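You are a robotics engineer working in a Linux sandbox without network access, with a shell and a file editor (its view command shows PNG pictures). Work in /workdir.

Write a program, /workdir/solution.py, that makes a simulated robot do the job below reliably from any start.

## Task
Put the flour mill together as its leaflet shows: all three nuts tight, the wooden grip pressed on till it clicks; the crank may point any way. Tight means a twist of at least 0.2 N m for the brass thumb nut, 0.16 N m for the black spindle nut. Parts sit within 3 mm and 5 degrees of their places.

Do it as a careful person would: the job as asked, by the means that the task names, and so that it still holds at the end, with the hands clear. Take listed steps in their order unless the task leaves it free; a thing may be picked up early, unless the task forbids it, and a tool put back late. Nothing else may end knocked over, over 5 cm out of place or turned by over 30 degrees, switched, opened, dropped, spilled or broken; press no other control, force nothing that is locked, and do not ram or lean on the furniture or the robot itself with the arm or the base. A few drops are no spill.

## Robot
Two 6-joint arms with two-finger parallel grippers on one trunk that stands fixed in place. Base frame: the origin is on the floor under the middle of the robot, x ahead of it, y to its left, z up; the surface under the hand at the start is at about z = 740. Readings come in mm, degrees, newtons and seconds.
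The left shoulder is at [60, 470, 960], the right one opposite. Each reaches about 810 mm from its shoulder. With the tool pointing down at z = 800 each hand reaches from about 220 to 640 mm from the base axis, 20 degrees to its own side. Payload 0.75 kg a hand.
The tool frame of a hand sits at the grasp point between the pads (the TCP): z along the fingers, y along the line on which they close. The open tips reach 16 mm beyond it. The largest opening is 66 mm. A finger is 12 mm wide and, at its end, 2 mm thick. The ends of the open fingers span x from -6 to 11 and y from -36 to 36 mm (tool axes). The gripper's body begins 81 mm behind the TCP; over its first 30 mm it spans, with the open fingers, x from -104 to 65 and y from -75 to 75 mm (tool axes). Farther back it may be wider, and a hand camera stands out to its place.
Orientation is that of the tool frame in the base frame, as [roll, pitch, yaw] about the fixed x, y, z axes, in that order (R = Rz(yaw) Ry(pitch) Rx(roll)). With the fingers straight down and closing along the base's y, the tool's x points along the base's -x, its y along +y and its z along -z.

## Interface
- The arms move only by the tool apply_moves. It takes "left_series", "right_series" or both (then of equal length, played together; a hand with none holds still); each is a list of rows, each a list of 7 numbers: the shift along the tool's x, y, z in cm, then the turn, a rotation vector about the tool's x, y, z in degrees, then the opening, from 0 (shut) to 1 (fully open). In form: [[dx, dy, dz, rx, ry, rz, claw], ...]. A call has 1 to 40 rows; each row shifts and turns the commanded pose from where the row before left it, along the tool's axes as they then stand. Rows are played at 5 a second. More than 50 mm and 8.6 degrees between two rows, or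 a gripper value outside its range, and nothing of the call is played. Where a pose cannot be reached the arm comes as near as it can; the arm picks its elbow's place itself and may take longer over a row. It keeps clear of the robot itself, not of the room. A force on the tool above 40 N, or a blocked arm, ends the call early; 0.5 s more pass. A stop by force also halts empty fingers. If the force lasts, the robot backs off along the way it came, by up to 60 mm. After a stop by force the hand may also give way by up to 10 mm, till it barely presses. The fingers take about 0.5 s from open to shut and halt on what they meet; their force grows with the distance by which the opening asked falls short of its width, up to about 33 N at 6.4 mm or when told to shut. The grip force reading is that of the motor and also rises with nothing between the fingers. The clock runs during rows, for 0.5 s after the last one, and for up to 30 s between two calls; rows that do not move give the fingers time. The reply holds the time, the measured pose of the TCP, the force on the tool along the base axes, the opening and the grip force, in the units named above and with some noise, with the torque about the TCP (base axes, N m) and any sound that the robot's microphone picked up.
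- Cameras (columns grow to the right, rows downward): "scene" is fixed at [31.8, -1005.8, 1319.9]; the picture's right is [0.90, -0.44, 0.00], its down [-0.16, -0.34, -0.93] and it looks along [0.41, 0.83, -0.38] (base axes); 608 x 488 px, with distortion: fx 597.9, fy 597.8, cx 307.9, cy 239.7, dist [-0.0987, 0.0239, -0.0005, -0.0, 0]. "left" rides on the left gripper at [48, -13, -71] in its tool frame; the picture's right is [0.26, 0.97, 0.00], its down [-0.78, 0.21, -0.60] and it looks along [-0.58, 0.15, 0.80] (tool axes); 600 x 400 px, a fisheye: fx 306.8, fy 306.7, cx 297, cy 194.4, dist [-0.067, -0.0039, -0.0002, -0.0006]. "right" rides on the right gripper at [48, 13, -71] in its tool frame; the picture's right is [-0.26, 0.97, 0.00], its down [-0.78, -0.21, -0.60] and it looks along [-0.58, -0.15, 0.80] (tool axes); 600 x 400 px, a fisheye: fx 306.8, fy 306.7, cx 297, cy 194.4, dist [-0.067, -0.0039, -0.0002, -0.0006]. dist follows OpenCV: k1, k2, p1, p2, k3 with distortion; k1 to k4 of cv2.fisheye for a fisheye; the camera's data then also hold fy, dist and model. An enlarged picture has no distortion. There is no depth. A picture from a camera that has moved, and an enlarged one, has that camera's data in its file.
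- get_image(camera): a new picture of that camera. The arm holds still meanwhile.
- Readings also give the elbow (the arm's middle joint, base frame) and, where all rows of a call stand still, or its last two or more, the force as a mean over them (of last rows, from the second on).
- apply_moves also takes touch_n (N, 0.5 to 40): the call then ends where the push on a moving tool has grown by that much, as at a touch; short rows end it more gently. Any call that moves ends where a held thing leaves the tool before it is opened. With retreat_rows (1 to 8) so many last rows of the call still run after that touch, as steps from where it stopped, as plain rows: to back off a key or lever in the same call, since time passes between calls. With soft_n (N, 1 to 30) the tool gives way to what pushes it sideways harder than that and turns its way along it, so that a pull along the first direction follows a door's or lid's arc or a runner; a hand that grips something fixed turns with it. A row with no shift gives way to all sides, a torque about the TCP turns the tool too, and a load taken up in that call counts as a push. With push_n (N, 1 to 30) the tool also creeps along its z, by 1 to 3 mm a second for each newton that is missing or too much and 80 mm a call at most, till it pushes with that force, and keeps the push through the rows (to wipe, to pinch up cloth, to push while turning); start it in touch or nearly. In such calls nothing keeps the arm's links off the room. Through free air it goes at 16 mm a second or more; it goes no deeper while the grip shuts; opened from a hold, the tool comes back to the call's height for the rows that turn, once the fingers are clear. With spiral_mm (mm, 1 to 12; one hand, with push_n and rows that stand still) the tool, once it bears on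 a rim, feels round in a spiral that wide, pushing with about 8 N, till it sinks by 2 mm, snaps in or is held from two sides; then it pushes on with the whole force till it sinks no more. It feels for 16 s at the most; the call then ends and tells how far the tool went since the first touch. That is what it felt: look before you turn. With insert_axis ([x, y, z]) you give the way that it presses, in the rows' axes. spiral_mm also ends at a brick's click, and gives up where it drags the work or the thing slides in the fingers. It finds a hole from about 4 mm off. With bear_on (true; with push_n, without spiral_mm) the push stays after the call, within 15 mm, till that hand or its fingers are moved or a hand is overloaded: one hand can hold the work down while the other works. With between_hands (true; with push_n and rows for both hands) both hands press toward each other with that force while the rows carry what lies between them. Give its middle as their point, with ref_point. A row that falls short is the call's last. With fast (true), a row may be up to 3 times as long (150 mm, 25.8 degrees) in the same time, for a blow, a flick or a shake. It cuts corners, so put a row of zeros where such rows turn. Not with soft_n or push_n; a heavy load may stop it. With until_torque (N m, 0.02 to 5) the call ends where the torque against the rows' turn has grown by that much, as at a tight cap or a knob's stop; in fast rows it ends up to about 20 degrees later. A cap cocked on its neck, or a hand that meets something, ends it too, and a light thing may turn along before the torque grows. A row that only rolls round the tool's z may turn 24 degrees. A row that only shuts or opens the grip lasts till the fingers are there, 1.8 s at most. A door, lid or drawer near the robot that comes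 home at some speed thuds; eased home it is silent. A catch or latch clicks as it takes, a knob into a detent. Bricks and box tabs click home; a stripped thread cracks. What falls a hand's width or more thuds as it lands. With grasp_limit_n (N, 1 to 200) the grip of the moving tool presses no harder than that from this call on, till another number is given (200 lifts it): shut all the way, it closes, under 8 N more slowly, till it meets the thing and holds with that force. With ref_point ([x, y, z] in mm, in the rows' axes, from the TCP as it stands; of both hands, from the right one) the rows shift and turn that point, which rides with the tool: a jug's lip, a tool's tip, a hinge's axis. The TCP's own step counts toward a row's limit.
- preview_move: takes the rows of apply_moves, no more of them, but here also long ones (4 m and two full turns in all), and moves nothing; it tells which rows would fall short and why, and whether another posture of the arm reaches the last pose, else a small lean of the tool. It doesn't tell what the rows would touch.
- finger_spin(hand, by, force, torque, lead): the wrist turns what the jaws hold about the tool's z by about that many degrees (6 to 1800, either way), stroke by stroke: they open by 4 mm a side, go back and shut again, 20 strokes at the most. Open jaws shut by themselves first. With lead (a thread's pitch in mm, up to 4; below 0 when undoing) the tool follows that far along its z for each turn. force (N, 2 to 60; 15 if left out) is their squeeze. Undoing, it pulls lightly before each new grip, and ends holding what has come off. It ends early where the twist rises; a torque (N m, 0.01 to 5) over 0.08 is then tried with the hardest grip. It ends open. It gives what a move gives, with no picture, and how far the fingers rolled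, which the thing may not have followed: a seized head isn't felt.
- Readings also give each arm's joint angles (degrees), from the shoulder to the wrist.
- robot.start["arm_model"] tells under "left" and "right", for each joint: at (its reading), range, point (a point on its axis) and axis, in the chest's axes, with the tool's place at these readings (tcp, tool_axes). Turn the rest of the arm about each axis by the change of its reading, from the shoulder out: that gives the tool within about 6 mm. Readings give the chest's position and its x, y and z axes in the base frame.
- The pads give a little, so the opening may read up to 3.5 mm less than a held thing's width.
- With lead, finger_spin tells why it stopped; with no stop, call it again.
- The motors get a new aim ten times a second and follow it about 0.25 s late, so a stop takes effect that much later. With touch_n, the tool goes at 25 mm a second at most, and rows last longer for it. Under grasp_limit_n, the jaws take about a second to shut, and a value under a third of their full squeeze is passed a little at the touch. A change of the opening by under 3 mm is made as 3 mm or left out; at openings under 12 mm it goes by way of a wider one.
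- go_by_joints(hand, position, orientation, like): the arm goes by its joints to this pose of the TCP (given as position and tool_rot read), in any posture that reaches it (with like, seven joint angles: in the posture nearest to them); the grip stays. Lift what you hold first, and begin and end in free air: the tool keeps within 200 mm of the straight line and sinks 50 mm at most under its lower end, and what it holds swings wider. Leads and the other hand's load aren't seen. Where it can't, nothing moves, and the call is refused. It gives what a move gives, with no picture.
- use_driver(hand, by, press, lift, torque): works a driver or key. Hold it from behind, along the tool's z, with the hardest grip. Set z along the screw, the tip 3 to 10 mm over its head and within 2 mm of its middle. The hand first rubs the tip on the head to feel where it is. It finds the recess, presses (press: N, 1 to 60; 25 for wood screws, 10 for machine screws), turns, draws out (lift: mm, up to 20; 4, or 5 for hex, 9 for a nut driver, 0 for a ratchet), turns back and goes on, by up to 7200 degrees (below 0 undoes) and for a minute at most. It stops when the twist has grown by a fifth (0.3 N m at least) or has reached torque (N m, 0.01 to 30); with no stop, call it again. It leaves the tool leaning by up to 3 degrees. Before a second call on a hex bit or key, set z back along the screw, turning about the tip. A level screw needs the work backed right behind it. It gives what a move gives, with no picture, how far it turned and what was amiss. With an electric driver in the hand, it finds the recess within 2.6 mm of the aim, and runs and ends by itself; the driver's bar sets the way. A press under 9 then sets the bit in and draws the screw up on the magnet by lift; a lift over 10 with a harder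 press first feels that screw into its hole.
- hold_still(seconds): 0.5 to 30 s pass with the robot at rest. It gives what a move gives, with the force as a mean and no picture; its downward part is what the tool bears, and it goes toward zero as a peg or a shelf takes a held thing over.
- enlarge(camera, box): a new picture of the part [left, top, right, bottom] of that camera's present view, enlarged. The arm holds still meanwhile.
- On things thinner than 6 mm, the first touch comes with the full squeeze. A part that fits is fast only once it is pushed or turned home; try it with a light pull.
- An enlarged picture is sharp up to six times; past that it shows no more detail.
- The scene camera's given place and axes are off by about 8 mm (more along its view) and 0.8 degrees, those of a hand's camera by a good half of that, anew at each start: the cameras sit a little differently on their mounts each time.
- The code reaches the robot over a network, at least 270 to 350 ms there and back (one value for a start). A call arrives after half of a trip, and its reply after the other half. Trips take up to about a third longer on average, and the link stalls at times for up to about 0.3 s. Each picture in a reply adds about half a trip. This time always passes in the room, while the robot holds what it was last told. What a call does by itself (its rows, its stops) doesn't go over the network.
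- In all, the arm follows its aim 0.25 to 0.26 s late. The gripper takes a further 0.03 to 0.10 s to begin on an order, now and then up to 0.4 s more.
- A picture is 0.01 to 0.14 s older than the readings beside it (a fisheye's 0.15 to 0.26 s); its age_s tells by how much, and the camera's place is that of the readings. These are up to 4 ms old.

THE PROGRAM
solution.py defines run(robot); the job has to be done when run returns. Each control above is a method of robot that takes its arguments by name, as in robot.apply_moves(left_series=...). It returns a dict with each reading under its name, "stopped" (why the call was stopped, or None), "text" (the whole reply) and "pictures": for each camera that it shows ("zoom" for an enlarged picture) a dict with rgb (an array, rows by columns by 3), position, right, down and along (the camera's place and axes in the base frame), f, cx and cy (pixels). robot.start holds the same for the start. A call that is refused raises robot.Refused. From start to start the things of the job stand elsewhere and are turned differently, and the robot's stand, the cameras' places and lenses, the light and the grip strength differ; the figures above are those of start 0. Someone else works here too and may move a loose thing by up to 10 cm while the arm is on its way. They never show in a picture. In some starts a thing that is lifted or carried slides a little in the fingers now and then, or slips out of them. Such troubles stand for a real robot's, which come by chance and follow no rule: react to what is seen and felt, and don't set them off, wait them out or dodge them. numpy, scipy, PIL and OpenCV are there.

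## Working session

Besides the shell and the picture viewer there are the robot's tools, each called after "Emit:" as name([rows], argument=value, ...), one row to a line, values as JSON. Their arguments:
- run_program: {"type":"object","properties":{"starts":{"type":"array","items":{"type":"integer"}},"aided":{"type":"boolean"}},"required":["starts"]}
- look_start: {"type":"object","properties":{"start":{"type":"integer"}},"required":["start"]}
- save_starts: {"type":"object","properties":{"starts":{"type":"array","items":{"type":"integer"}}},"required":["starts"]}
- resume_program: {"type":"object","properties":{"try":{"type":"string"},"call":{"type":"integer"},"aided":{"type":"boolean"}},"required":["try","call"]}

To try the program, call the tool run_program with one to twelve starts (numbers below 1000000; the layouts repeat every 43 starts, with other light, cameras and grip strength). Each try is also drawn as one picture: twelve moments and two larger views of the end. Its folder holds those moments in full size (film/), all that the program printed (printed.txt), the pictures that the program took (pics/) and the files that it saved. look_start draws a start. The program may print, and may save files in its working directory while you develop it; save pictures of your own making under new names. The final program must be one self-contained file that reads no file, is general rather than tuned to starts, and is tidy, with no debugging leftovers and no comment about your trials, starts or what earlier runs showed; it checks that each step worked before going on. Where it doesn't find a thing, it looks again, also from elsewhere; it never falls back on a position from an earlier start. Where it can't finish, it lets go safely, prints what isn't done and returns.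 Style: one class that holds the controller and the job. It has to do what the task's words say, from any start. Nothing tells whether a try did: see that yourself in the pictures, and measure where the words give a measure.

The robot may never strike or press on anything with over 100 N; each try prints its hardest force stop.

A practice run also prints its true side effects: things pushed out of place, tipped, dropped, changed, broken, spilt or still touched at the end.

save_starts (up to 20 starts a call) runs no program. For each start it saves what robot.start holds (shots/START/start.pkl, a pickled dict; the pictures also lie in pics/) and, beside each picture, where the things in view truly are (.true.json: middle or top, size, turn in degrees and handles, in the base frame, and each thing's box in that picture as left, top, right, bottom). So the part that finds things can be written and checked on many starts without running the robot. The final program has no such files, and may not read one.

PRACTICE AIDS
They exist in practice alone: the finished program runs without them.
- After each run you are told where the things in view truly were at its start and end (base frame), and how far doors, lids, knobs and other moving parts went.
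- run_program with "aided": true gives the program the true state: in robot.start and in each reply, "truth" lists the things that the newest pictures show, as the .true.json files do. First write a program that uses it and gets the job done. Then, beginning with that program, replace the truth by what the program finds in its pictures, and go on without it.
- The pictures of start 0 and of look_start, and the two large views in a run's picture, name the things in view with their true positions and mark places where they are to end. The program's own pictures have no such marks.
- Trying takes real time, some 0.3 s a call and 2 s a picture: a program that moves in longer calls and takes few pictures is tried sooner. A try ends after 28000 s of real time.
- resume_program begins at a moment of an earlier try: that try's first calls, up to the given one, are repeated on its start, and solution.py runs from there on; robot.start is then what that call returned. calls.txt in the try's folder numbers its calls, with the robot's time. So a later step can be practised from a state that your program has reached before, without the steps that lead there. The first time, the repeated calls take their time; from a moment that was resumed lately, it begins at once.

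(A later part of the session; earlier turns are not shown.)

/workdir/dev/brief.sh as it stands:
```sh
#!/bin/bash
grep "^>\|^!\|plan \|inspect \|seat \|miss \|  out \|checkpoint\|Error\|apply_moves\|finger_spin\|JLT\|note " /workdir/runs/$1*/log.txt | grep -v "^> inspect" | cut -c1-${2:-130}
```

Emit:
run_program(starts=[1,2,3,5], aided=true)

```text
start 1: the program ran to its end; ended at 1340 s after 715 calls; force stops 0; side effects: none; picture: runs/026_start1/film.png
truly, at the start (base frame, mm): red mill body middle [535.0, 21.0, 835.0], turned -125.0 degrees; flour drawer middle [500.0, -155.0, 767.0], turned -90.0 degrees; grey millstone middle [443.0, 204.0, 759.0], turned -87.0 degrees; brass bush middle [516.0, 338.0, 754.0], turned -87.0 degrees; drive shaft middle [658.0, 201.0, 798.0], turned -87.0 degrees; beige millstone middle [437.0, 314.0, 760.0], turned -87.0 degrees; wooden stone casing middle [553.0, 208.0, 771.0], turned -87.0 degrees; copper hopper middle [624.0, 326.0, 770.0], turned -87.0 degrees; black pillar middle [677.0, -180.0, 791.0], turned -90.0 degrees; black pillar middle [677.0, -280.0, 791.0], turned -90.0 degrees; red bridge bar middle [620.0, -230.0, 762.0], turned -90.0 degrees; mill crank middle [558.0, -278.0, 765.0], turned -90.0 degrees; brass thumb nut middle [500.0, -235.0, 757.0], turned -90.0 degrees; brass thumb nut middle [500.0, -305.0, 757.0], turned -90.0 degrees; black spindle nut middle [440.0, -235.0, 758.0], turned -90.0 degrees; wooden crank grip middle [440.0, -305.0, 770.0], turned -90.0 degrees
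truly, at the end (base frame, mm): red mill body middle [307.0, -5.0, 835.0], turned -30.0 degrees; flour drawer middle [290.0, -31.0, 768.0], turned -30.0 degrees; grey millstone middle [307.0, -5.0, 804.0], turned -108.0 degrees; drive shaft middle [307.0, -5.0, 870.0], turned -160.0 degrees; beige millstone middle [307.0, -5.0, 823.0], turned -99.0 degrees; wooden stone casing middle [307.0, -6.0, 816.0], turned -41.0 degrees; copper hopper middle [624.0, 326.0, 770.0], turned -87.0 degrees; black pillar middle [677.0, -180.0, 791.0], turned -90.0 degrees; black pillar middle [677.0, -280.0, 791.0], turned -90.0 degrees; red bridge bar middle [620.0, -230.0, 762.0], turned -90.0 degrees; mill crank middle [558.0, -278.0, 765.0], turned -90.0 degrees; brass thumb nut middle [500.0, -235.0, 757.0], turned -90.0 degrees; brass thumb nut middle [500.0, -305.0, 757.0], turned -90.0 degrees; black spindle nut middle [440.0, -235.0, 758.0], turned -90.0 degrees; wooden crank grip middle [440.0, -305.0, 770.0], turned -90.0 degrees; millstone board middle [545.0, 270.0, 752.0], turned -87.0 degrees
Traceback (most recent call last):
  File "solution.py", line 1497, in run
    try: experiment(job)
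         ~~~~~~~~~~^^^^^
  File "solution.py", line 1511, in experiment
    s.mount(n); s.tell(n, "body")
    ~~~~~~~^^^
  File "solution.py", line 1381, in mount
    raise Setback(f"the {name} could not be put in its place")
<run_path>.Setback: the casing could not be put in its place

start 2: the program ran to its end; ended at 1091 s after 605 calls; force stops 0; side effects: none; picture: runs/026_start2/film.png
truly, at the start (base frame, mm): red mill body middle [536.0, -5.0, 835.0], turned -95.0 degrees; flour drawer middle [500.0, -155.0, 767.0], turned -90.0 degrees; grey millstone middle [431.0, 208.0, 759.0], turned -96.0 degrees; brass bush middle [525.0, 328.0, 754.0], turned -96.0 degrees; drive shaft middle [643.0, 169.0, 798.0], turned -96.0 degrees; beige millstone middle [443.0, 317.0, 760.0], turned -96.0 degrees; wooden stone casing middle [540.0, 193.0, 771.0], turned -96.0 degrees; copper hopper middle [629.0, 298.0, 770.0], turned -96.0 degrees; black pillar middle [677.0, -180.0, 791.0], turned -90.0 degrees; black pillar middle [677.0, -280.0, 791.0], turned -90.0 degrees; red bridge bar middle [620.0, -230.0, 762.0], turned -90.0 degrees; mill crank middle [558.0, -278.0, 765.0], turned -90.0 degrees; brass thumb nut middle [500.0, -235.0, 757.0], turned -90.0 degrees; brass thumb nut middle [500.0, -305.0, 757.0], turned -90.0 degrees; black spindle nut middle [440.0, -235.0, 758.0], turned -90.0 degrees; wooden crank grip middle [440.0, -305.0, 770.0], turned -90.0 degrees
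truly, at the end (base frame, mm): red mill body middle [304.0, -2.0, 835.0], turned -28.0 degrees; flour drawer middle [288.0, -29.0, 768.0], turned -28.0 degrees; grey millstone middle [304.0, -3.0, 804.0], turned -119.0 degrees; brass bush middle [304.0, -2.0, 817.0], turned -139.0 degrees; drive shaft middle [304.0, -2.0, 870.0], turned -125.0 degrees; beige millstone middle [304.0, -2.0, 823.0], turned -61.0 degrees; wooden stone casing middle [304.0, -2.0, 816.0], turned -154.0 degrees; copper hopper middle [304.0, -3.0, 854.0], turned -164.0 degrees; black pillar middle [248.0, 28.0, 836.0], turned -47.0 degrees; black pillar middle [360.0, -32.0, 836.0], turned 33.0 degrees; red bridge bar middle [305.0, -1.0, 896.0], turned -27.0 degrees; mill crank middle [558.0, -278.0, 765.0], turned -90.0 degrees; brass thumb nut middle [500.0, -235.0, 757.0], turned -90.0 degrees; brass thumb nut middle [500.0, -305.0, 757.0], turned -90.0 degrees; black spindle nut middle [440.0, -235.0, 758.0], turned -90.0 degrees; wooden crank grip middle [440.0, -305.0, 770.0], turned -90.0 degrees
Traceback (most recent call last):
  File "solution.py", line 1497, in run
    try: experiment(job)
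         ~~~~~~~~~~^^^^^
  File "solution.py", line 1511, in experiment
    s.mount(n); s.tell(n, "body")
    ~~~~~~~^^^
  File "solution.py", line 1381, in mount
    raise Setback(f"the {name} could not be put in its place")
<run_path>.Setback: the bridge could not be put in its place

start 3: the program ran to its end; ended at 1325 s after 727 calls; force stops 0; side effects: none; picture: runs/026_start3/film.png
truly, at the start (base frame, mm): red mill body middle [513.0, 15.0, 835.0], turned -116.0 degrees; flour drawer middle [500.0, -155.0, 767.0], turned -90.0 degrees; grey millstone middle [443.0, 199.0, 759.0], turned -86.0 degrees; brass bush middle [513.0, 334.0, 754.0], turned -86.0 degrees; drive shaft middle [659.0, 200.0, 798.0], turned -86.0 degrees; beige millstone middle [435.0, 309.0, 760.0], turned -86.0 degrees; wooden stone casing middle [553.0, 205.0, 771.0], turned -86.0 degrees; copper hopper middle [621.0, 324.0, 770.0], turned -86.0 degrees; black pillar middle [677.0, -180.0, 791.0], turned -90.0 degrees; black pillar middle [677.0, -280.0, 791.0], turned -90.0 degrees; red bridge bar middle [620.0, -230.0, 762.0], turned -90.0 degrees; mill crank middle [558.0, -278.0, 765.0], turned -90.0 degrees; brass thumb nut middle [500.0, -235.0, 757.0], turned -90.0 degrees; brass thumb nut middle [500.0, -305.0, 757.0], turned -90.0 degrees; black spindle nut middle [440.0, -235.0, 758.0], turned -90.0 degrees; wooden crank grip middle [440.0, -305.0, 770.0], turned -90.0 degrees
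truly, at the end (base frame, mm): red mill body middle [298.0, -3.0, 835.0], turned -27.0 degrees; flour drawer middle [283.0, -32.0, 768.0], turned -27.0 degrees; grey millstone middle [298.0, -3.0, 804.0], turned -107.0 degrees; drive shaft middle [298.0, -3.0, 870.0], turned -177.0 degrees; beige millstone middle [298.0, -4.0, 823.0], turned -113.0 degrees; wooden stone casing middle [300.0, -1.0, 839.0], turned -97.0 degrees; copper hopper middle [622.0, 324.0, 770.0], turned -86.0 degrees; black pillar middle [677.0, -180.0, 791.0], turned -90.0 degrees; black pillar middle [677.0, -280.0, 791.0], turned -90.0 degrees; red bridge bar middle [620.0, -230.0, 762.0], turned -90.0 degrees; mill crank middle [558.0, -278.0, 765.0], turned -90.0 degrees; brass thumb nut middle [500.0, -235.0, 757.0], turned -90.0 degrees; brass thumb nut middle [500.0, -305.0, 757.0], turned -90.0 degrees; black spindle nut middle [440.0, -235.0, 758.0], turned -90.0 degrees; wooden crank grip middle [440.0, -305.0, 770.0], turned -90.0 degrees; millstone board middle [544.0, 266.0, 752.0], turned -86.0 degrees
Traceback (most recent call last):
  File "solution.py", line 1497, in run
    try: experiment(job)
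         ~~~~~~~~~~^^^^^
  File "solution.py", line 1511, in experiment
    s.mount(n); s.tell(n, "body")
    ~~~~~~~^^^
  File "solution.py", line 1381, in mount
    raise Setback(f"the {name} could not be put in its place")
<run_path>.Setback: the casing could not be put in its place

start 5: the program ran to its end; ended at 1388 s after 719 calls; force stops 0; side effects: none; picture: runs/026_start5/film.png
truly, at the start (base frame, mm): red mill body middle [582.0, 10.0, 835.0], turned -69.0 degrees; flour drawer middle [500.0, -155.0, 767.0], turned -90.0 degrees; grey millstone middle [450.0, 210.0, 759.0], turned -90.0 degrees; brass bush middle [530.0, 340.0, 754.0], turned -90.0 degrees; drive shaft middle [665.0, 195.0, 798.0], turned -90.0 degrees; beige millstone middle [450.0, 320.0, 760.0], turned -90.0 degrees; wooden stone casing middle [560.0, 208.0, 771.0], turned -90.0 degrees; copper hopper middle [637.0, 322.0, 770.0], turned -90.0 degrees; black pillar middle [677.0, -180.0, 791.0], turned -90.0 degrees; black pillar middle [677.0, -280.0, 791.0], turned -90.0 degrees; red bridge bar middle [620.0, -230.0, 762.0], turned -90.0 degrees; mill crank middle [558.0, -278.0, 765.0], turned -90.0 degrees; brass thumb nut middle [500.0, -235.0, 757.0], turned -90.0 degrees; brass thumb nut middle [500.0, -305.0, 757.0], turned -90.0 degrees; black spindle nut middle [440.0, -235.0, 758.0], turned -90.0 degrees; wooden crank grip middle [440.0, -305.0, 770.0], turned -90.0 degrees
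truly, at the end (base frame, mm): red mill body middle [301.0, -3.0, 835.0], turned -28.0 degrees; flour drawer middle [285.0, -30.0, 768.0], turned -28.0 degrees; grey millstone middle [301.0, -3.0, 804.0], turned -119.0 degrees; drive shaft middle [301.0, -3.0, 870.0], turned -158.0 degrees; beige millstone middle [301.0, -4.0, 823.0], turned -98.0 degrees; wooden stone casing middle [301.0, -4.0, 816.0], turned -87.0 degrees; copper hopper middle [637.0, 322.0, 770.0], turned -90.0 degrees; black pillar middle [677.0, -180.0, 791.0], turned -90.0 degrees; black pillar middle [677.0, -280.0, 791.0], turned -90.0 degrees; red bridge bar middle [620.0, -230.0, 762.0], turned -90.0 degrees; mill crank middle [558.0, -278.0, 765.0], turned -90.0 degrees; brass thumb nut middle [500.0, -235.0, 757.0], turned -90.0 degrees; brass thumb nut middle [500.0, -305.0, 757.0], turned -90.0 degrees; black spindle nut middle [440.0, -235.0, 758.0], turned -90.0 degrees; wooden crank grip middle [440.0, -305.0, 770.0], turned -90.0 degrees
Traceback (most recent call last):
  File "solution.py", line 1497, in run
    try: experiment(job)
         ~~~~~~~~~~^^^^^
  File "solution.py", line 1511, in experiment
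    s.mount(n); s.tell(n, "body")
    ~~~~~~~^^^
  File "solution.py", line 1381, in mount
    raise Setback(f"the {name} could not be put in its place")
<run_path>.Setback: the casing could not be put in its place
```

```bash
cd /workdir; for s in 1 2; do echo "== $s"; dev/brief.sh 026_start$s 110 | grep -v "^> [gp]\|checkpoint\|^> drag\|^> fetch\|^> search" | tail -62; done
```

```text
== 1
> find_mill #3 t3
   plan drawer right cost 14.7 tilt 11 swing -40 place 9.2 [0 0] 0.0s
   miss [-0.36  0.55] [ 0.72  0.05 -0.1   0.01  0.07  0.07]
   out 1.4339841284246737
   out -1.750478373577732
   inspect drawer [0.89 0.73]
   seat drawer [ 0.47 -1.06 -1.7 ] lean 0.2 yaw 0.1
   plan grey stone left cost 20.1 tilt 0 swing -2 place 20.1 [280  48] 6.1s
   miss [-0.3   0.12] [-0.1   0.07 -0.3   0.1   0.28 -0.13]
   miss [-1.24  0.89] [ 0.15 -0.88 -1.24 -0.3   0.01 -0.14]
   out 50.58886251579074
   inspect grey stone [ 0.71  0.68  0.54  0.34  0.32  0.28  0.28  0.26  0.2   0.14  0.11  0.08  0.09  0.05  0.
   seat grey stone [ 0.27 -0.25 -0.02] lean 0.2 yaw -80.0
   plan bush left cost 15.1 tilt 0 swing -1 place 15.1 [250  32] 4.4s
   miss [-0.28  0.59] [ 0.59 -0.01 -0.28 -0.22 -0.08  0.14]
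   out 37.68188121960579
   inspect bush [ 0.68  0.64  0.53  0.41  0.31  0.14  0.11  0.05  0.01 -0.06 -0.08 -0.08 -0.11 -0.1  -0.1  -0.
   seat bush [-0.42 -0.26  0.16] lean 0.2 yaw -110.0
   plan shaft left cost 13.0 tilt 25 swing 27 place 2.5 [230   0] 0.7s
   miss [0.4  0.84] [-0.82  0.16  0.4  -0.02  0.13  0.07]
   out 0.18438930674963894
   inspect shaft [0.67 0.63]
   seat shaft [ 0.23 -0.64 -0.13] lean 0.0 yaw -129.4
   plan beige stone left cost 12.9 tilt 0 swing -4 place 12.8 [60 28] 0.9s
   miss [-1.44  1.03] [ 0.52 -0.89 -1.44 -0.18 -0.2   0.39]
   out 29.663279503098785
   inspect beige stone [0.61 0.57 0.42 0.33 0.25 0.22 0.19 0.22 0.21 0.14 0.09 0.05 0.04 0.03]
   seat beige stone [-0.29 -0.34  0.28] lean 0.2 yaw 61.2
   plan casing left cost 41.6 tilt 50 swing -22 place 22.3 [260  16] 3.2s
   v074 right body          JLT 0.68 n  49 u2.1 [0.9 1.  1.1 0.  0.  1.7] 0.2s
   v075 left  body          JLT 0.85 n 302 u1.6 [-0.9 -0.7 -1.  -0.   0.  -1.8] 0.5s
   miss [-1.54  0.56] [ 0.51  0.24 -1.54  0.16 -0.25  0.02]
   out 49.647105259256485
   inspect casing [0.36 0.42 0.38 0.22 0.16 0.11 0.06 0.07 0.04 0.04 0.01 0.02 0.06 0.09 0.08 0.1  0.1  0.09 0
> find #233 t455 casing
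> survey #246 t483
! Setback in find the casing was not found
note the casing was not found
> find #332 t636 casing
> survey #345 t657
! Setback in find the casing was not found
note the casing was not found
> find #430 t809 casing
> survey #444 t830
! Setback in find the casing was not found
note the casing was not found
> find #523 t979 casing
> survey #536 t999
! Setback in find the casing was not found
note the casing was not found
> find #618 t1156 casing
> survey #631 t1175
! Setback in find the casing was not found
note the casing was not found
== 2
   miss [-0.77  0.32] [ 0.16  0.28 -0.77  0.02 -0.06 -0.01]
   out 0.03642944881560117
   inspect shaft [0.71 0.65]
   seat shaft [ 0.22  0.07 -0.14] lean 0.1 yaw -129.9
   plan beige stone left cost 13.3 tilt 0 swing -4 place 13.1 [60 28] 1.0s
   miss [-0.6   0.23] [-0.09 -0.21 -0.6   0.15  0.05 -0.09]
   out 32.86140347161981
   inspect beige stone [0.63 0.61 0.47 0.32 0.28 0.25 0.23 0.21 0.17 0.14 0.09 0.09 0.09 0.08 0.07]
   seat beige stone [-0.16  0.    0.5 ] lean 0.3 yaw 59.9
   plan casing left cost 41.9 tilt 50 swing -29 place 22.0 [260  16] 3.3s
   v077 left  casing        JLT 0.81 n 596 u1.2 [ 1.   0.2  0.3  0.4 -0.5 -3.4] 0.6s
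   v078 right body          JLT 0.68 n  48 u1.4 [1.2 1.3 0.7 0.  0.  1.8] 0.2s
   miss [-1.5   0.46] [ 0.24 -0.39 -1.5   0.16 -0.01 -0.17]
   out 49.50564184177132
   inspect casing [0.79 0.71 0.5  0.28 0.24 0.16 0.14 0.13 0.09 0.05 0.04 0.03 0.05 0.07 0.07 0.09 0.15 0.15 0
   seat casing [-0.29 -0.24  0.01] lean 0.3 yaw -120.0
   plan hopper left cost 0.7 tilt 0 swing 16 place 0.0 [230   0] 0.5s
   miss [0.8  0.92] [-0.92 -0.01  0.8   0.11 -0.01 -0.07]
   miss [-0.48  0.36] [ 0.34  0.1  -0.48 -0.16  0.38  0.12]
   out -0.5407429292496038
   inspect hopper [0.87 0.77]
   seat hopper [-0.42 -0.5  -0.35] lean 0.1 yaw -130.0
   plan pillar 1 right cost 23.8 tilt 35 swing 5 place 11.3 [340  24] 3.9s
   miss [-1.69  0.51] [-0.04 -0.51 -1.68 -0.18  0.13 -0.02]
   out 23.61010314882704
   inspect pillar 1 [0.85 0.78 0.66 0.55 0.5  0.53 0.53 0.49 0.44 0.43 0.43 0.42]
   seat pillar 1 [ 0.59 -0.6  -0.47] lean 0.1 yaw -20.0
   plan pillar 2 right cost 20.6 tilt 25 swing 3 place 11.7 [330  24] 5.4s
   v109 left  body          JLT 0.75 n  79 u0.6 [ 2.1 -2.6 -0.2 -0.  -0.   0.2] 0.2s
   v110 right body          JLT 0.85 n 371 u2.8 [ 2.6 -3.2 -1.8 -0.  -0.   0.3] 0.5s
   miss [-2.09  0.53] [ 0.09  0.52 -2.09 -0.11  0.08 -0.21]
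   out -0.8537269227231838
   inspect pillar 2 [0.78 0.71]
   seat pillar 2 [ 0.2   0.32 -0.36] lean 0.2 yaw 60.0
   plan bridge right cost 22.2 tilt 15 swing 67 place 8.8 [0 8] 0.3s
   v118 left  body          JLT 0.61 n  95 u0.8 [ 1.8 -2.9 -0.3 -0.   0.   0.4] 0.3s
   miss [-2.16  0.51] [-0.51  0.02 -2.16  0.19  0.32 -0.27]
   v123 right body          JLT 0.87 n 207 u1.3 [-0.5  0.5  0.4  0.1 -0.   1.5] 0.3s
   miss [-0.88  0.51] [-0.31  0.4  -0.88 -0.16 -0.04  0.25]
   out 13.93829392944025
   inspect bridge [0.3  0.36 0.45 0.48 0.49 0.49 0.49 0.44]
> find #370 t700 bridge
   plan bridge left cost 9.5 tilt 0 swing 122 place 5.8 [0 8] 0.2s
! Setback in grasp the bridge is not where it was
note the bridge is not where it was
> find #387 t734 bridge
> survey #402 t759
   plan bridge left cost 12.8 tilt 15 swing 25 place 6.4 [0 8] 0.1s
! Setback in grasp the bridge is not where it was
note the bridge is not where it was
> find #484 t893 bridge
> survey #505 t919
   plan bridge left cost 12.8 tilt 15 swing 25 place 6.4 [0 8] 0.2s
! Setback in grasp the fingers missed the bridge
note the fingers missed the bridge
   plan bridge left cost 12.7 tilt 15 swing 25 place 6.4 [0 8] 0.1s
   v293 left  bridge        JLT 0.51 n 530 u1.0 [ 4.6 -5.  -0.2 -0.1  0.  -0.1] 0.6s
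! Setback in grasp the fingers missed the bridge
note the fingers missed the bridge
   plan bridge left cost 12.7 tilt 15 swing 25 place 6.4 [0 8] 0.1s
! Setback in grasp the bridge is not where it was
note the bridge is not where it was
```

```bash
cd /workdir
sed -n '/> grasp.* casing/,/> find/p' runs/026_start1/log.txt | grep -v "hidden\|bush\|stone" | cut -c1-170 | tail -42
```

```text
> grasp #208 t401 casing
   plan casing left cost 41.6 tilt 50 swing -22 place 22.3 [260  16] 3.2s
   #209 left  to [574. 236. 862.] err [ 1.7 -1.1  1.8 -0.1 -0.   0. ] F [-1.  1.  2.] w 66.0
   #209 right to [ 180. -166.  979.] err [ 0.8 -1.4 -1.2 -0.5  0.1 -0.3] F [ 3.  6. -0.] w 65.6
   v070 left  casing        ok  0.76 n 482 u0.6 [-0.8  0.8  0.3 -0.   0.1  0. ] 0.2s
   #211 left  to [573. 236. 813.] err [ 0.2 -0.9  0.5 -0.1 -0.2 -0.5] F [-0. -0.  3.] w 66.0
   v071 left  casing        ok  0.83 n 608 u2.9 [-0.1 -0.   0.5  0.4  0.2  0.1] 0.2s
   #213 squeeze {'left': 31} [(30.9, 0.2)]
   #214 left  to [573. 236. 794.] err [-0.7 -0.3 -0.6  0.3  0.   0.2] F [-6.  1.  3.] w 30.9
   #215 squeeze {'left': 0} [(11.9, 33.1)]
   #216 left  to [574. 234. 820.] err [-0.8  0.8 -3.7  0.4  0.2 -0.1] F [ 7. -2. -7.] w 11.9
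   v072 left  casing        ok  0.83 n 539 u3.2 [-2.   1.9  1.3 -1.8 -0.2  1.1] 0.3s
> place #217 t425 casing left
   #218 left  to [299.  29. 989.] err [-1.3 -2.3  1.5  0.   0.3  0.2] F [-0.  8. -2.] w 11.9
   v073 left  casing        ok  0.82 n 359 u2.8 [ 0.3  0.1 -0.2  0.1 -0.2  0.3] 0.1s
   v073 left  body          ok  0.83 n 275 u1.1 [ 0.1  0.7  0.3 -0.  -0.1  0. ] 0.1s
   v073 left  shaft         ok  0.67 n 147 u2.0 [-0.1 -0.1 -0.1  0.  -0.1  0.1] 0.1s
   v074 right casing        ok  0.90 n 559 u2.9 [-0.3 -0.6  0.2  0.1 -0.3  0. ] 0.2s
   v074 right body          JLT 0.68 n  49 u2.1 [0.9 1.  1.1 0.  0.  1.7] 0.2s
   v074 right shaft         REJ 0.49 n 195 u2.1 [-0.6 -0.7  0.1  0.   0.  -0.5] 0.1s
   #221 left  to [299.  30. 978.] err [ 1.2  2.4 -0.1 -0.1  0.2 -0.2] F [-0. -2.  3.] w 11.9
   v075 left  casing        ok  0.83 n 358 u1.2 [ 0.1  0.  -0.1 -0.   0.  -0. ] 0.1s
   v075 left  body          JLT 0.85 n 302 u1.6 [-0.9 -0.7 -1.  -0.   0.  -1.8] 0.5s
   v075 left  shaft         ok  0.66 n 109 u2.1 [-0.2 -0.1  0.1  0.   0.   0. ] 0.1s
   v076 right casing        ok  0.90 n 572 u2.5 [-0.1 -0.1 -0.7  0.1 -0.1  0. ] 0.2s
   v076 right body          REJ 0.51 n  26 u2.4 [ 0.2  0.1  0.1  0.   0.  -0.1] 0.2s
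   v076 right shaft         ok  0.68 n 205 u1.5 [ 0.2 -0.   0.1 -0.  -0.  -0.1] 0.1s
   #224 left  to [299.  30. 975.] err [1.1 0.2 1.  0.  0.1 0.5] F [ 1. -2.  1.] w 11.9
   #225 left  to [299.  30. 975.] err [ 0.3  0.1 -1.5  0.2 -0.2  0. ] F [  2. -10.  -1.] w 11.9
   miss [-1.54  0.56] [ 0.51  0.24 -1.54  0.16 -0.25  0.02]
   #226 left  to [299.  30. 965.] err [ 0.1 -0.1 -0.5  0.3 -0.2 -0.1] F [-0.  0.  2.] w 11.9 strain [-0.1 -0.2  0.   0.  -0.1  0.1]
   #227 left  to [299.  29. 887.] err [ 0.2  0.5  1.5 -0.2 -0.2 -0.1] F [ 0. -2.  2.] w 11.9 strain [-0.1  0.1 -0.2  0.3  0.  -0.1]
   out 49.647105259256485
   #228 left  to [299.  30. 889.] err [ 0.   0.2 -0.4  0.1  0.  -0. ] F [-1. -0.  2.] w 11.9
   #229 squeeze {'left': 18.9} [(18.7, 0.1)]
   #230 left  to [299.  31. 918.] err [ 0.6 -0.7 -2.   0.2 -0.   0. ] F [ 1. -1. -4.] w 18.7
   #231 squeeze {'left': 66} [(63.2, 0.1)]
> inspect #231 t455 casing 51.647105259256485
   v077 left  body          REJ 0.41 n 257 u4.0 [ 0.1 -1.3  0.8  0.2 -0.1 -0.7] 0.2s
   v078 right body          ok  0.54 n1077 u3.8 [ 2.3 -0.2  0.2 -0.  -0.1 -0. ] 0.4s
   inspect casing [0.36 0.42 0.38 0.22 0.16 0.11 0.06 0.07 0.04 0.04 0.01 0.02 0.06 0.09 0.08 0.1  0.1  0.09 0.08 0.1  0.1  0.07]
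> find #233 t455 casing
```

```bash
cd /workdir && ls src dev && wc -l src/* && cat build.sh
```

```text
Arm hysteresis (cmd-q, deg): shoulder -1.7..-0.25, elbow -0.75..-0.15, others +-0.12; random scatter +-0.5 mm per call, slow creep at rest. "Someone" moves things when the hand approaches (seen: crank 30 mm).
Design: error-state Kalman filter over entities (tools, cameras, parts; parent+local pose), match(view,key)=grid search+edge refine per thing; idle hand = watcher camera at the mill.
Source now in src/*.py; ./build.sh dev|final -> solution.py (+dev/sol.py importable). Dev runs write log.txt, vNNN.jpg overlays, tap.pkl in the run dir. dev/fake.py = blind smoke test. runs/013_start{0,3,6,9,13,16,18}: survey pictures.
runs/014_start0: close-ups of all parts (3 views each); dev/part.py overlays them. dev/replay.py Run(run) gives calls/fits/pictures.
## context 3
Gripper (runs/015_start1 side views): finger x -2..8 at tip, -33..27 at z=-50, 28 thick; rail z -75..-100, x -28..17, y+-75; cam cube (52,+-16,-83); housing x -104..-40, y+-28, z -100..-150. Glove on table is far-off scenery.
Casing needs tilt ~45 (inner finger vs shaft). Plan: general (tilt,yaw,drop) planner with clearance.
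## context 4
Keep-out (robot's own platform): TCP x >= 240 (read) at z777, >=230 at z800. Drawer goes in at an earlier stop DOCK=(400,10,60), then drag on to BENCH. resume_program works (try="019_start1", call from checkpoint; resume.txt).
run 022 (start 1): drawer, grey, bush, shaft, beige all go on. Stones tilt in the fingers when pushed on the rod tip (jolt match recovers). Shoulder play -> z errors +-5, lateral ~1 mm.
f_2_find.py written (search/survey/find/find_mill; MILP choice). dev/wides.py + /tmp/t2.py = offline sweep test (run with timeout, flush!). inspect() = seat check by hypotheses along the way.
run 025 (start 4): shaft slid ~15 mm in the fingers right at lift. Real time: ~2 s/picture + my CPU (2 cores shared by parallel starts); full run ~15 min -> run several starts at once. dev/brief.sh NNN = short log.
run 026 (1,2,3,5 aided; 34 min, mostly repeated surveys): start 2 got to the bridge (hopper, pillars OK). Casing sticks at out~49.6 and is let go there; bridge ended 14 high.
dev:
base0.py
bench.py
bench_make.py
brief.sh
cases.pkl
dims.py
draw.py
exp_arm.py
fake.py
guess.py
kin.py
load.py
mont.py
part.py
replay.py
shapes.py
sol.py
state.py
truth.py
vision.py
vision_old.py
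wides.pkl
wides.py

src:
a_geometry.py
b_parts.py
b_shapes.py
c_pictures.py
d_arms.py
e_core.py
f_1_plan.py
f_2_find.py
f_3_drag.py
f_4_parts.py
f_6_job.py
x_exp.py
z_dev.py
  210 src/a_geometry.py
   61 src/b_parts.py
   73 src/b_shapes.py
  229 src/c_pictures.py
  104 src/d_arms.py
  223 src/e_core.py
  104 src/f_1_plan.py
  115 src/f_2_find.py
   55 src/f_3_drag.py
  183 src/f_4_parts.py
   24 src/f_6_job.py
   14 src/x_exp.py
  118 src/z_dev.py
 1513 total
#!/bin/bash
# ./build.sh dev|final
cd /workdir
cat src/a_geometry.py src/b_shapes.py src/b_parts.py src/c_pictures.py src/d_arms.py src/e_core.py $(ls src/f_*.py 2>/dev/null) > dev/sol.py
if [ "$1" = final ]; then cat dev/sol.py src/y_run.py > solution.py; else cat dev/sol.py src/z_dev.py src/x_exp.py > solution.py; fi
python3 -c "import ast;ast.parse(open('/workdir/solution.py').read())"
```

```bash
cd /workdir && cat src/b_parts.py src/b_shapes.py
```

```text
BONES = {kind: skeleton(model) for kind, model in SHAPES.items()}


def part(kind, seat=(0, 0, 0), gates=(), width=0, spot=(0, 0, 0), period=0, on="body", way=Z, **special):
    """How a part is held and where it goes.

    Its shape repeats every period degrees (0: round). The fingers close on width, over spot, whose z is how low they
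    go. It comes to its seat on another part from along way, and enters something at each gate's distance from there.
    """
    usual = dict(tilts=(0, 15, 25, 35, 45), yaws=(0, 180), keyed=period, pitch=0, torque=0, least=0.5)
    return Record(kind=kind, seat=seat, gates=gates, width=width, spot=spot, period=period, on=on, way=way,
                  **{**usual, **special})


PARTS = {
    "body": part("body", period=360, least=0.6),
    "drawer": part("drawer", (-30, 0, 12), [106], 15, (-61, 0, 10), 360, way=0.017 * Z - X, yaws=[0], tilts=[11]),
    "grey stone": part("grey stone", (0, 0, 56), [134], 56, (0, 0, 4), least=0.4),
    "bush": part("bush", (0, 0, 74), [116], 18, (0, 0, 1.5)),
    "shaft": part("shaft", (0, 0, 83), [107], 18, (0, 0, 62), 60, keyed=0, tilts=(25, 35, 45)),
    "beige stone": part("beige stone", (0, 0, -9), [105, 23], 56, (0, 0, 6), 60, "shaft"),
    "casing": part("casing", (0, 0, 56), [134, 38], 11, (0, 34, 28), tilts=(45, 50)),
    "hopper": part("hopper", (0, 0, 95), [95, 6], 2, (0, 50, 30), tilts=(0, 10, 20)),
    "pillar 1": part("pillar", (0, 64, 56), [102], 18, (0, 0, 68)),
    "pillar 2": part("pillar", (0, -64, 56), [102], 18, (0, 0, 68)),
    "bridge": part("bridge", (0, 0, 138), [41, 20], 30, (0, 0, -1), 180, yaws=[90]),
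    "thumb nut 1": part("thumb nut", (0, 64, 146), [12], 26, (0, 0, 4), tilts=[0], pitch=1.0, torque=0.3),
    "thumb nut 2": part("thumb nut", (0, -64, 146), [12], 26, (0, 0, 4), tilts=[0], pitch=1.0, torque=0.3),
    "crank": part("crank", (0, 0, 84), [12], 27, (0, -24, 2), 360, "shaft", yaws=(90, -90), keyed=60),
    "spindle nut": part("spindle nut", (0, 0, 179), [11], 34, (0, 0, 5), tilts=[0], pitch=1.25, torque=0.25),
    "grip": part("grip", (0, -76, 12), [18], 26, (0, 0, 22), on="crank", tilts=[0]),
}
HANDS = ("left", "right")
TABLE = 740
PAD = np.array([1.0, 0, 9])  # the point of the tool between the pads that takes a part
DOCK = (400, 10, 60)         # x, y and heading of the mill that leave room in front of it for the drawer
BENCH = (305, 0, 62)         # x, y and heading at which both hands reach the mill from straight above
ROUNDS = [([(560, 170), (560, 310), (560, -170), (560, -310)], 400),  # spots to overlook, and from how far
          ([(x, side * y) for side in (1, -1) for x, y in ((640, 120), (640, 260), (500, 400), (470, 240), (470, 80))], 330),
          ([(300, side * y) for side in (1, -1) for y in (30, 170, 320)], 380)]


def overlap(first, second):
    """Whether two things, each with a kind and a pose, would take up the same room."""
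    return norm(first.pose[:3, 3] - second.pose[:3, 3]) < 220 and any(
        distance(SHAPES[a.kind], carry(inv(a.pose) @ b.pose, BONES[b.kind])).min() < -1 for a, b in ((first, second), (second, first)))


def best_choice(guesses, kinds):
    """The guesses with the best scores in all, such that none overlap and no kind comes up more often than in kinds."""
    if not guesses:
        return []
    limits = [([guess.kind == kind for guess in guesses], kinds.count(kind)) for kind in SHAPES]
    limits += [([guess is a or guess is b for guess in guesses], 1) for a, b in combinations(guesses, 2)
               if overlap(a, b) or norm(a.pose[:2, 3] - b.pose[:2, 3]) < 20]
    rows, most = zip(*limits)
    taken = milp([0.3 - guess.score for guess in guesses], integrality=1, bounds=(0, 1),
                 constraints=(np.array(rows, float), 0, most)).x
    return [guess for guess, share in zip(guesses, taken) if share > 0.5]


@lru_cache(None)
def fingers(width):
    """Both fingers in the tool's frame."""
    pieces = []
    for side in (-1, 1):
        def spots(*points):
            return [(x + 2.8, side * (width / 2 + y), z) for x, y, z in points]
        pieces += [path(spots((5, -0.1, 16), (-5, -0.1, 16), (-23.7, 5.1, -34))),
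                   path(spots((5, 1.1, 16), (13.2, 22.5, -29))),
                   hull(spots((5, 0.4, 16), (-5, 0.4, 16), (5, 1, 16), (-5, 1, 16), (-36, 9, -68), (-36, 36, -68),
                              (19, 36, -60), (20, 7, -50), (20, 7, -68))),
                   hull(spots((19, 7, -48), (19, 40, -48), (30, 7, -53), (30, 40, -53), (33, 7, -68), (33, 40, -68),
                              (19, 7, -68), (19, 40, -68)))]
    return shape(*pieces)


@lru_cache(None)
def gripper(width):
    """The room that a hand takes up: fingers, rail, camera, motor, housing and wrist."""
    sections = ((-4, 8, 0, 2, 16), (-27, 17, 4, 24, -35), (-33, 27, 6, 28, -50), (-25, 19, 7, 28, -75))
    return shape(*(hull([(x, side * (width / 2 + y), z) for x0, x1, y0, y1, z in sections for x, y in oblong(x0, x1, y0, y1)])
                   for side in (-1, 1)),
                 block(-29, 18, -76, 76, -100, -76), block(-37, 29, -76, 76, -100, -96), block(18, 65, -28, 28, -94, -71),
                 block(-104, 15, -30, 30, -150, -100), block(-40, 40, -40, 40, -230, -130))


def rod(radius, y, top):
    return turned([(radius, 56), (radius, top - 2), (0.65 * radius, top)], rings=[(0.65 * radius, top), (radius, 56)], at=(0, y))


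def nut(radius, collar, shoulder, height, bore):
    return turned([(collar, 0), (collar, shoulder - 0.01), (radius, shoulder), (radius, height - 1), (radius - 0.7, height)],
                  [(bore, 0), (bore, height)], [(radius, shoulder), (radius - 0.4, height - 0.2), (bore, height)])


def plate(corners, low, high):
    return shape(path(level(corners, low), True), path(level(corners, high), True),
                 hull(level(corners[::3], low) + level(corners[::3], high)))


MOUTH = path([(-67, -30, 12.3), (-67, -30, 43.2), (-67, 30, 43.2), (-67, 30, 12.3)], True)
SHAPES = {
    "body": shape(
        MOUTH, path(level(oblong(-67, 67, -79, 79), 56), True),
        *(path(level(oblong(-68, 68, -80, 80), z), True) for z in (5, 44.6, 55.2)),
        *(path([(x, y, 12), (x, y, 44)]) for x, y in oblong(-67, 67, -78.3, 78.3)),
        block(-66.8, 66.8, -78, 78, 4, 55.9), block(-68, 68, -80, 80, 45, 55.2),
        rod(4, 0, 190.3), rod(3, 64, 158.6), rod(3, -64, 158.6)),
    "drawer": shape(
        prism(oblong(-45.3, -38, -34, 34), 0.3, 34.8), block(-68, -45, -7.5, 7.5, 11, 26),
        path(level(oblong(-38, 68, -27.8, 27.8), 28.1)), path(level(oblong(-38, 64.4, -24.2, 24.2), 28.1)),
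        path(level(oblong(-38, 68, -27.8, 27.8), 0.3)), *(path([(68, y, 0), (68, y, 28)]) for y in (-27.8, 27.8)),
        block(-38, 68, -27.8, -24.2, 0, 28), block(-38, 68, 24.2, 27.8, 0, 28), block(64.4, 68, -27.8, 27.8, 0, 28),
        block(-38, 68, -27.8, 27.8, 0, 3)),
    "grey stone": turned([(28, 0), (28, 18)], [(4.5, 0), (4.5, 18)], [(28, 0.9), (28, 17.5), (4.5, 16.8)]),
    "bush": turned([(9, 0), (9, 8.3), (8.3, 9)], [(4.5, 0), (4.5, 9)], [(9, 0.7), (9, 8.3), (8.3, 9), (5.5, 9), (4.5, 8)]),
    "shaft": shape(prism(hexagon(20.2), 0, 14), prism(hexagon(13.3), 84, 96),
                   turned([(9, 14), (9, 83.2), (8.2, 84)], rings=[(9, 83.2), (4.4, 96)])),
    "beige stone": shape(turned([(28, 0), (28, 20)], [(11, 0), (11, 20)], [(28, 0.6), (28, 19)]),
                         path(level(hexagon(21.2), 20), True)),
    "casing": turned([(40, 0), (40, 42)], [(29.2, 0), (29.2, 40), (31.4, 42)], [(40, 0.2), (40, 42), (31.4, 42), (29.2, 40)]),
    "hopper": turned([(32, 0), (32, 5), (51, 28), (51, 41)], [(13.4, 0), (13.4, 5), (49.3, 29), (49.3, 41)],
                     [(51, 41), (49.3, 41), (51, 28), (49.3, 29), (13.4, 5)]),
    "pillar": turned([(9, 0), (9, 81.5), (8.5, 82)], [(3.5, 0), (3.5, 82)], [(9, 0.5), (9, 81.5), (3.5, 81)]),
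    "bridge": shape(prism(oblong(-15, 15, -78, 78), 0, 8), circle(9.6, 8), circle(3.6, 8, (0, 64)), circle(3.6, 8, (0, -64))),
    "crank": shape(plate(rounded([(-10.4, -86.4), (10.4, -86.4), (14.5, 13.9), (-14.5, 13.9)], [9.8, 9.8, 7.5, 7.5]), 0.2, 12),
                   path(level(hexagon(14.2), 12), True), turned([(3.9, 12), (3.9, 30)], rings=[(3.2, 30)], at=(0, -76))),
    "thumb nut": nut(13, 7, 4.5, 14, 3.6),
    "spindle nut": nut(16.7, 9, 4.8, 17, 4.5),
    "grip": turned([(10, 0), (10, 20), (13, 23), (13, 35.5), (9, 38), (3, 40)], rings=[(10, 0.2), (13, 23), (13, 35.5)]),
}
```

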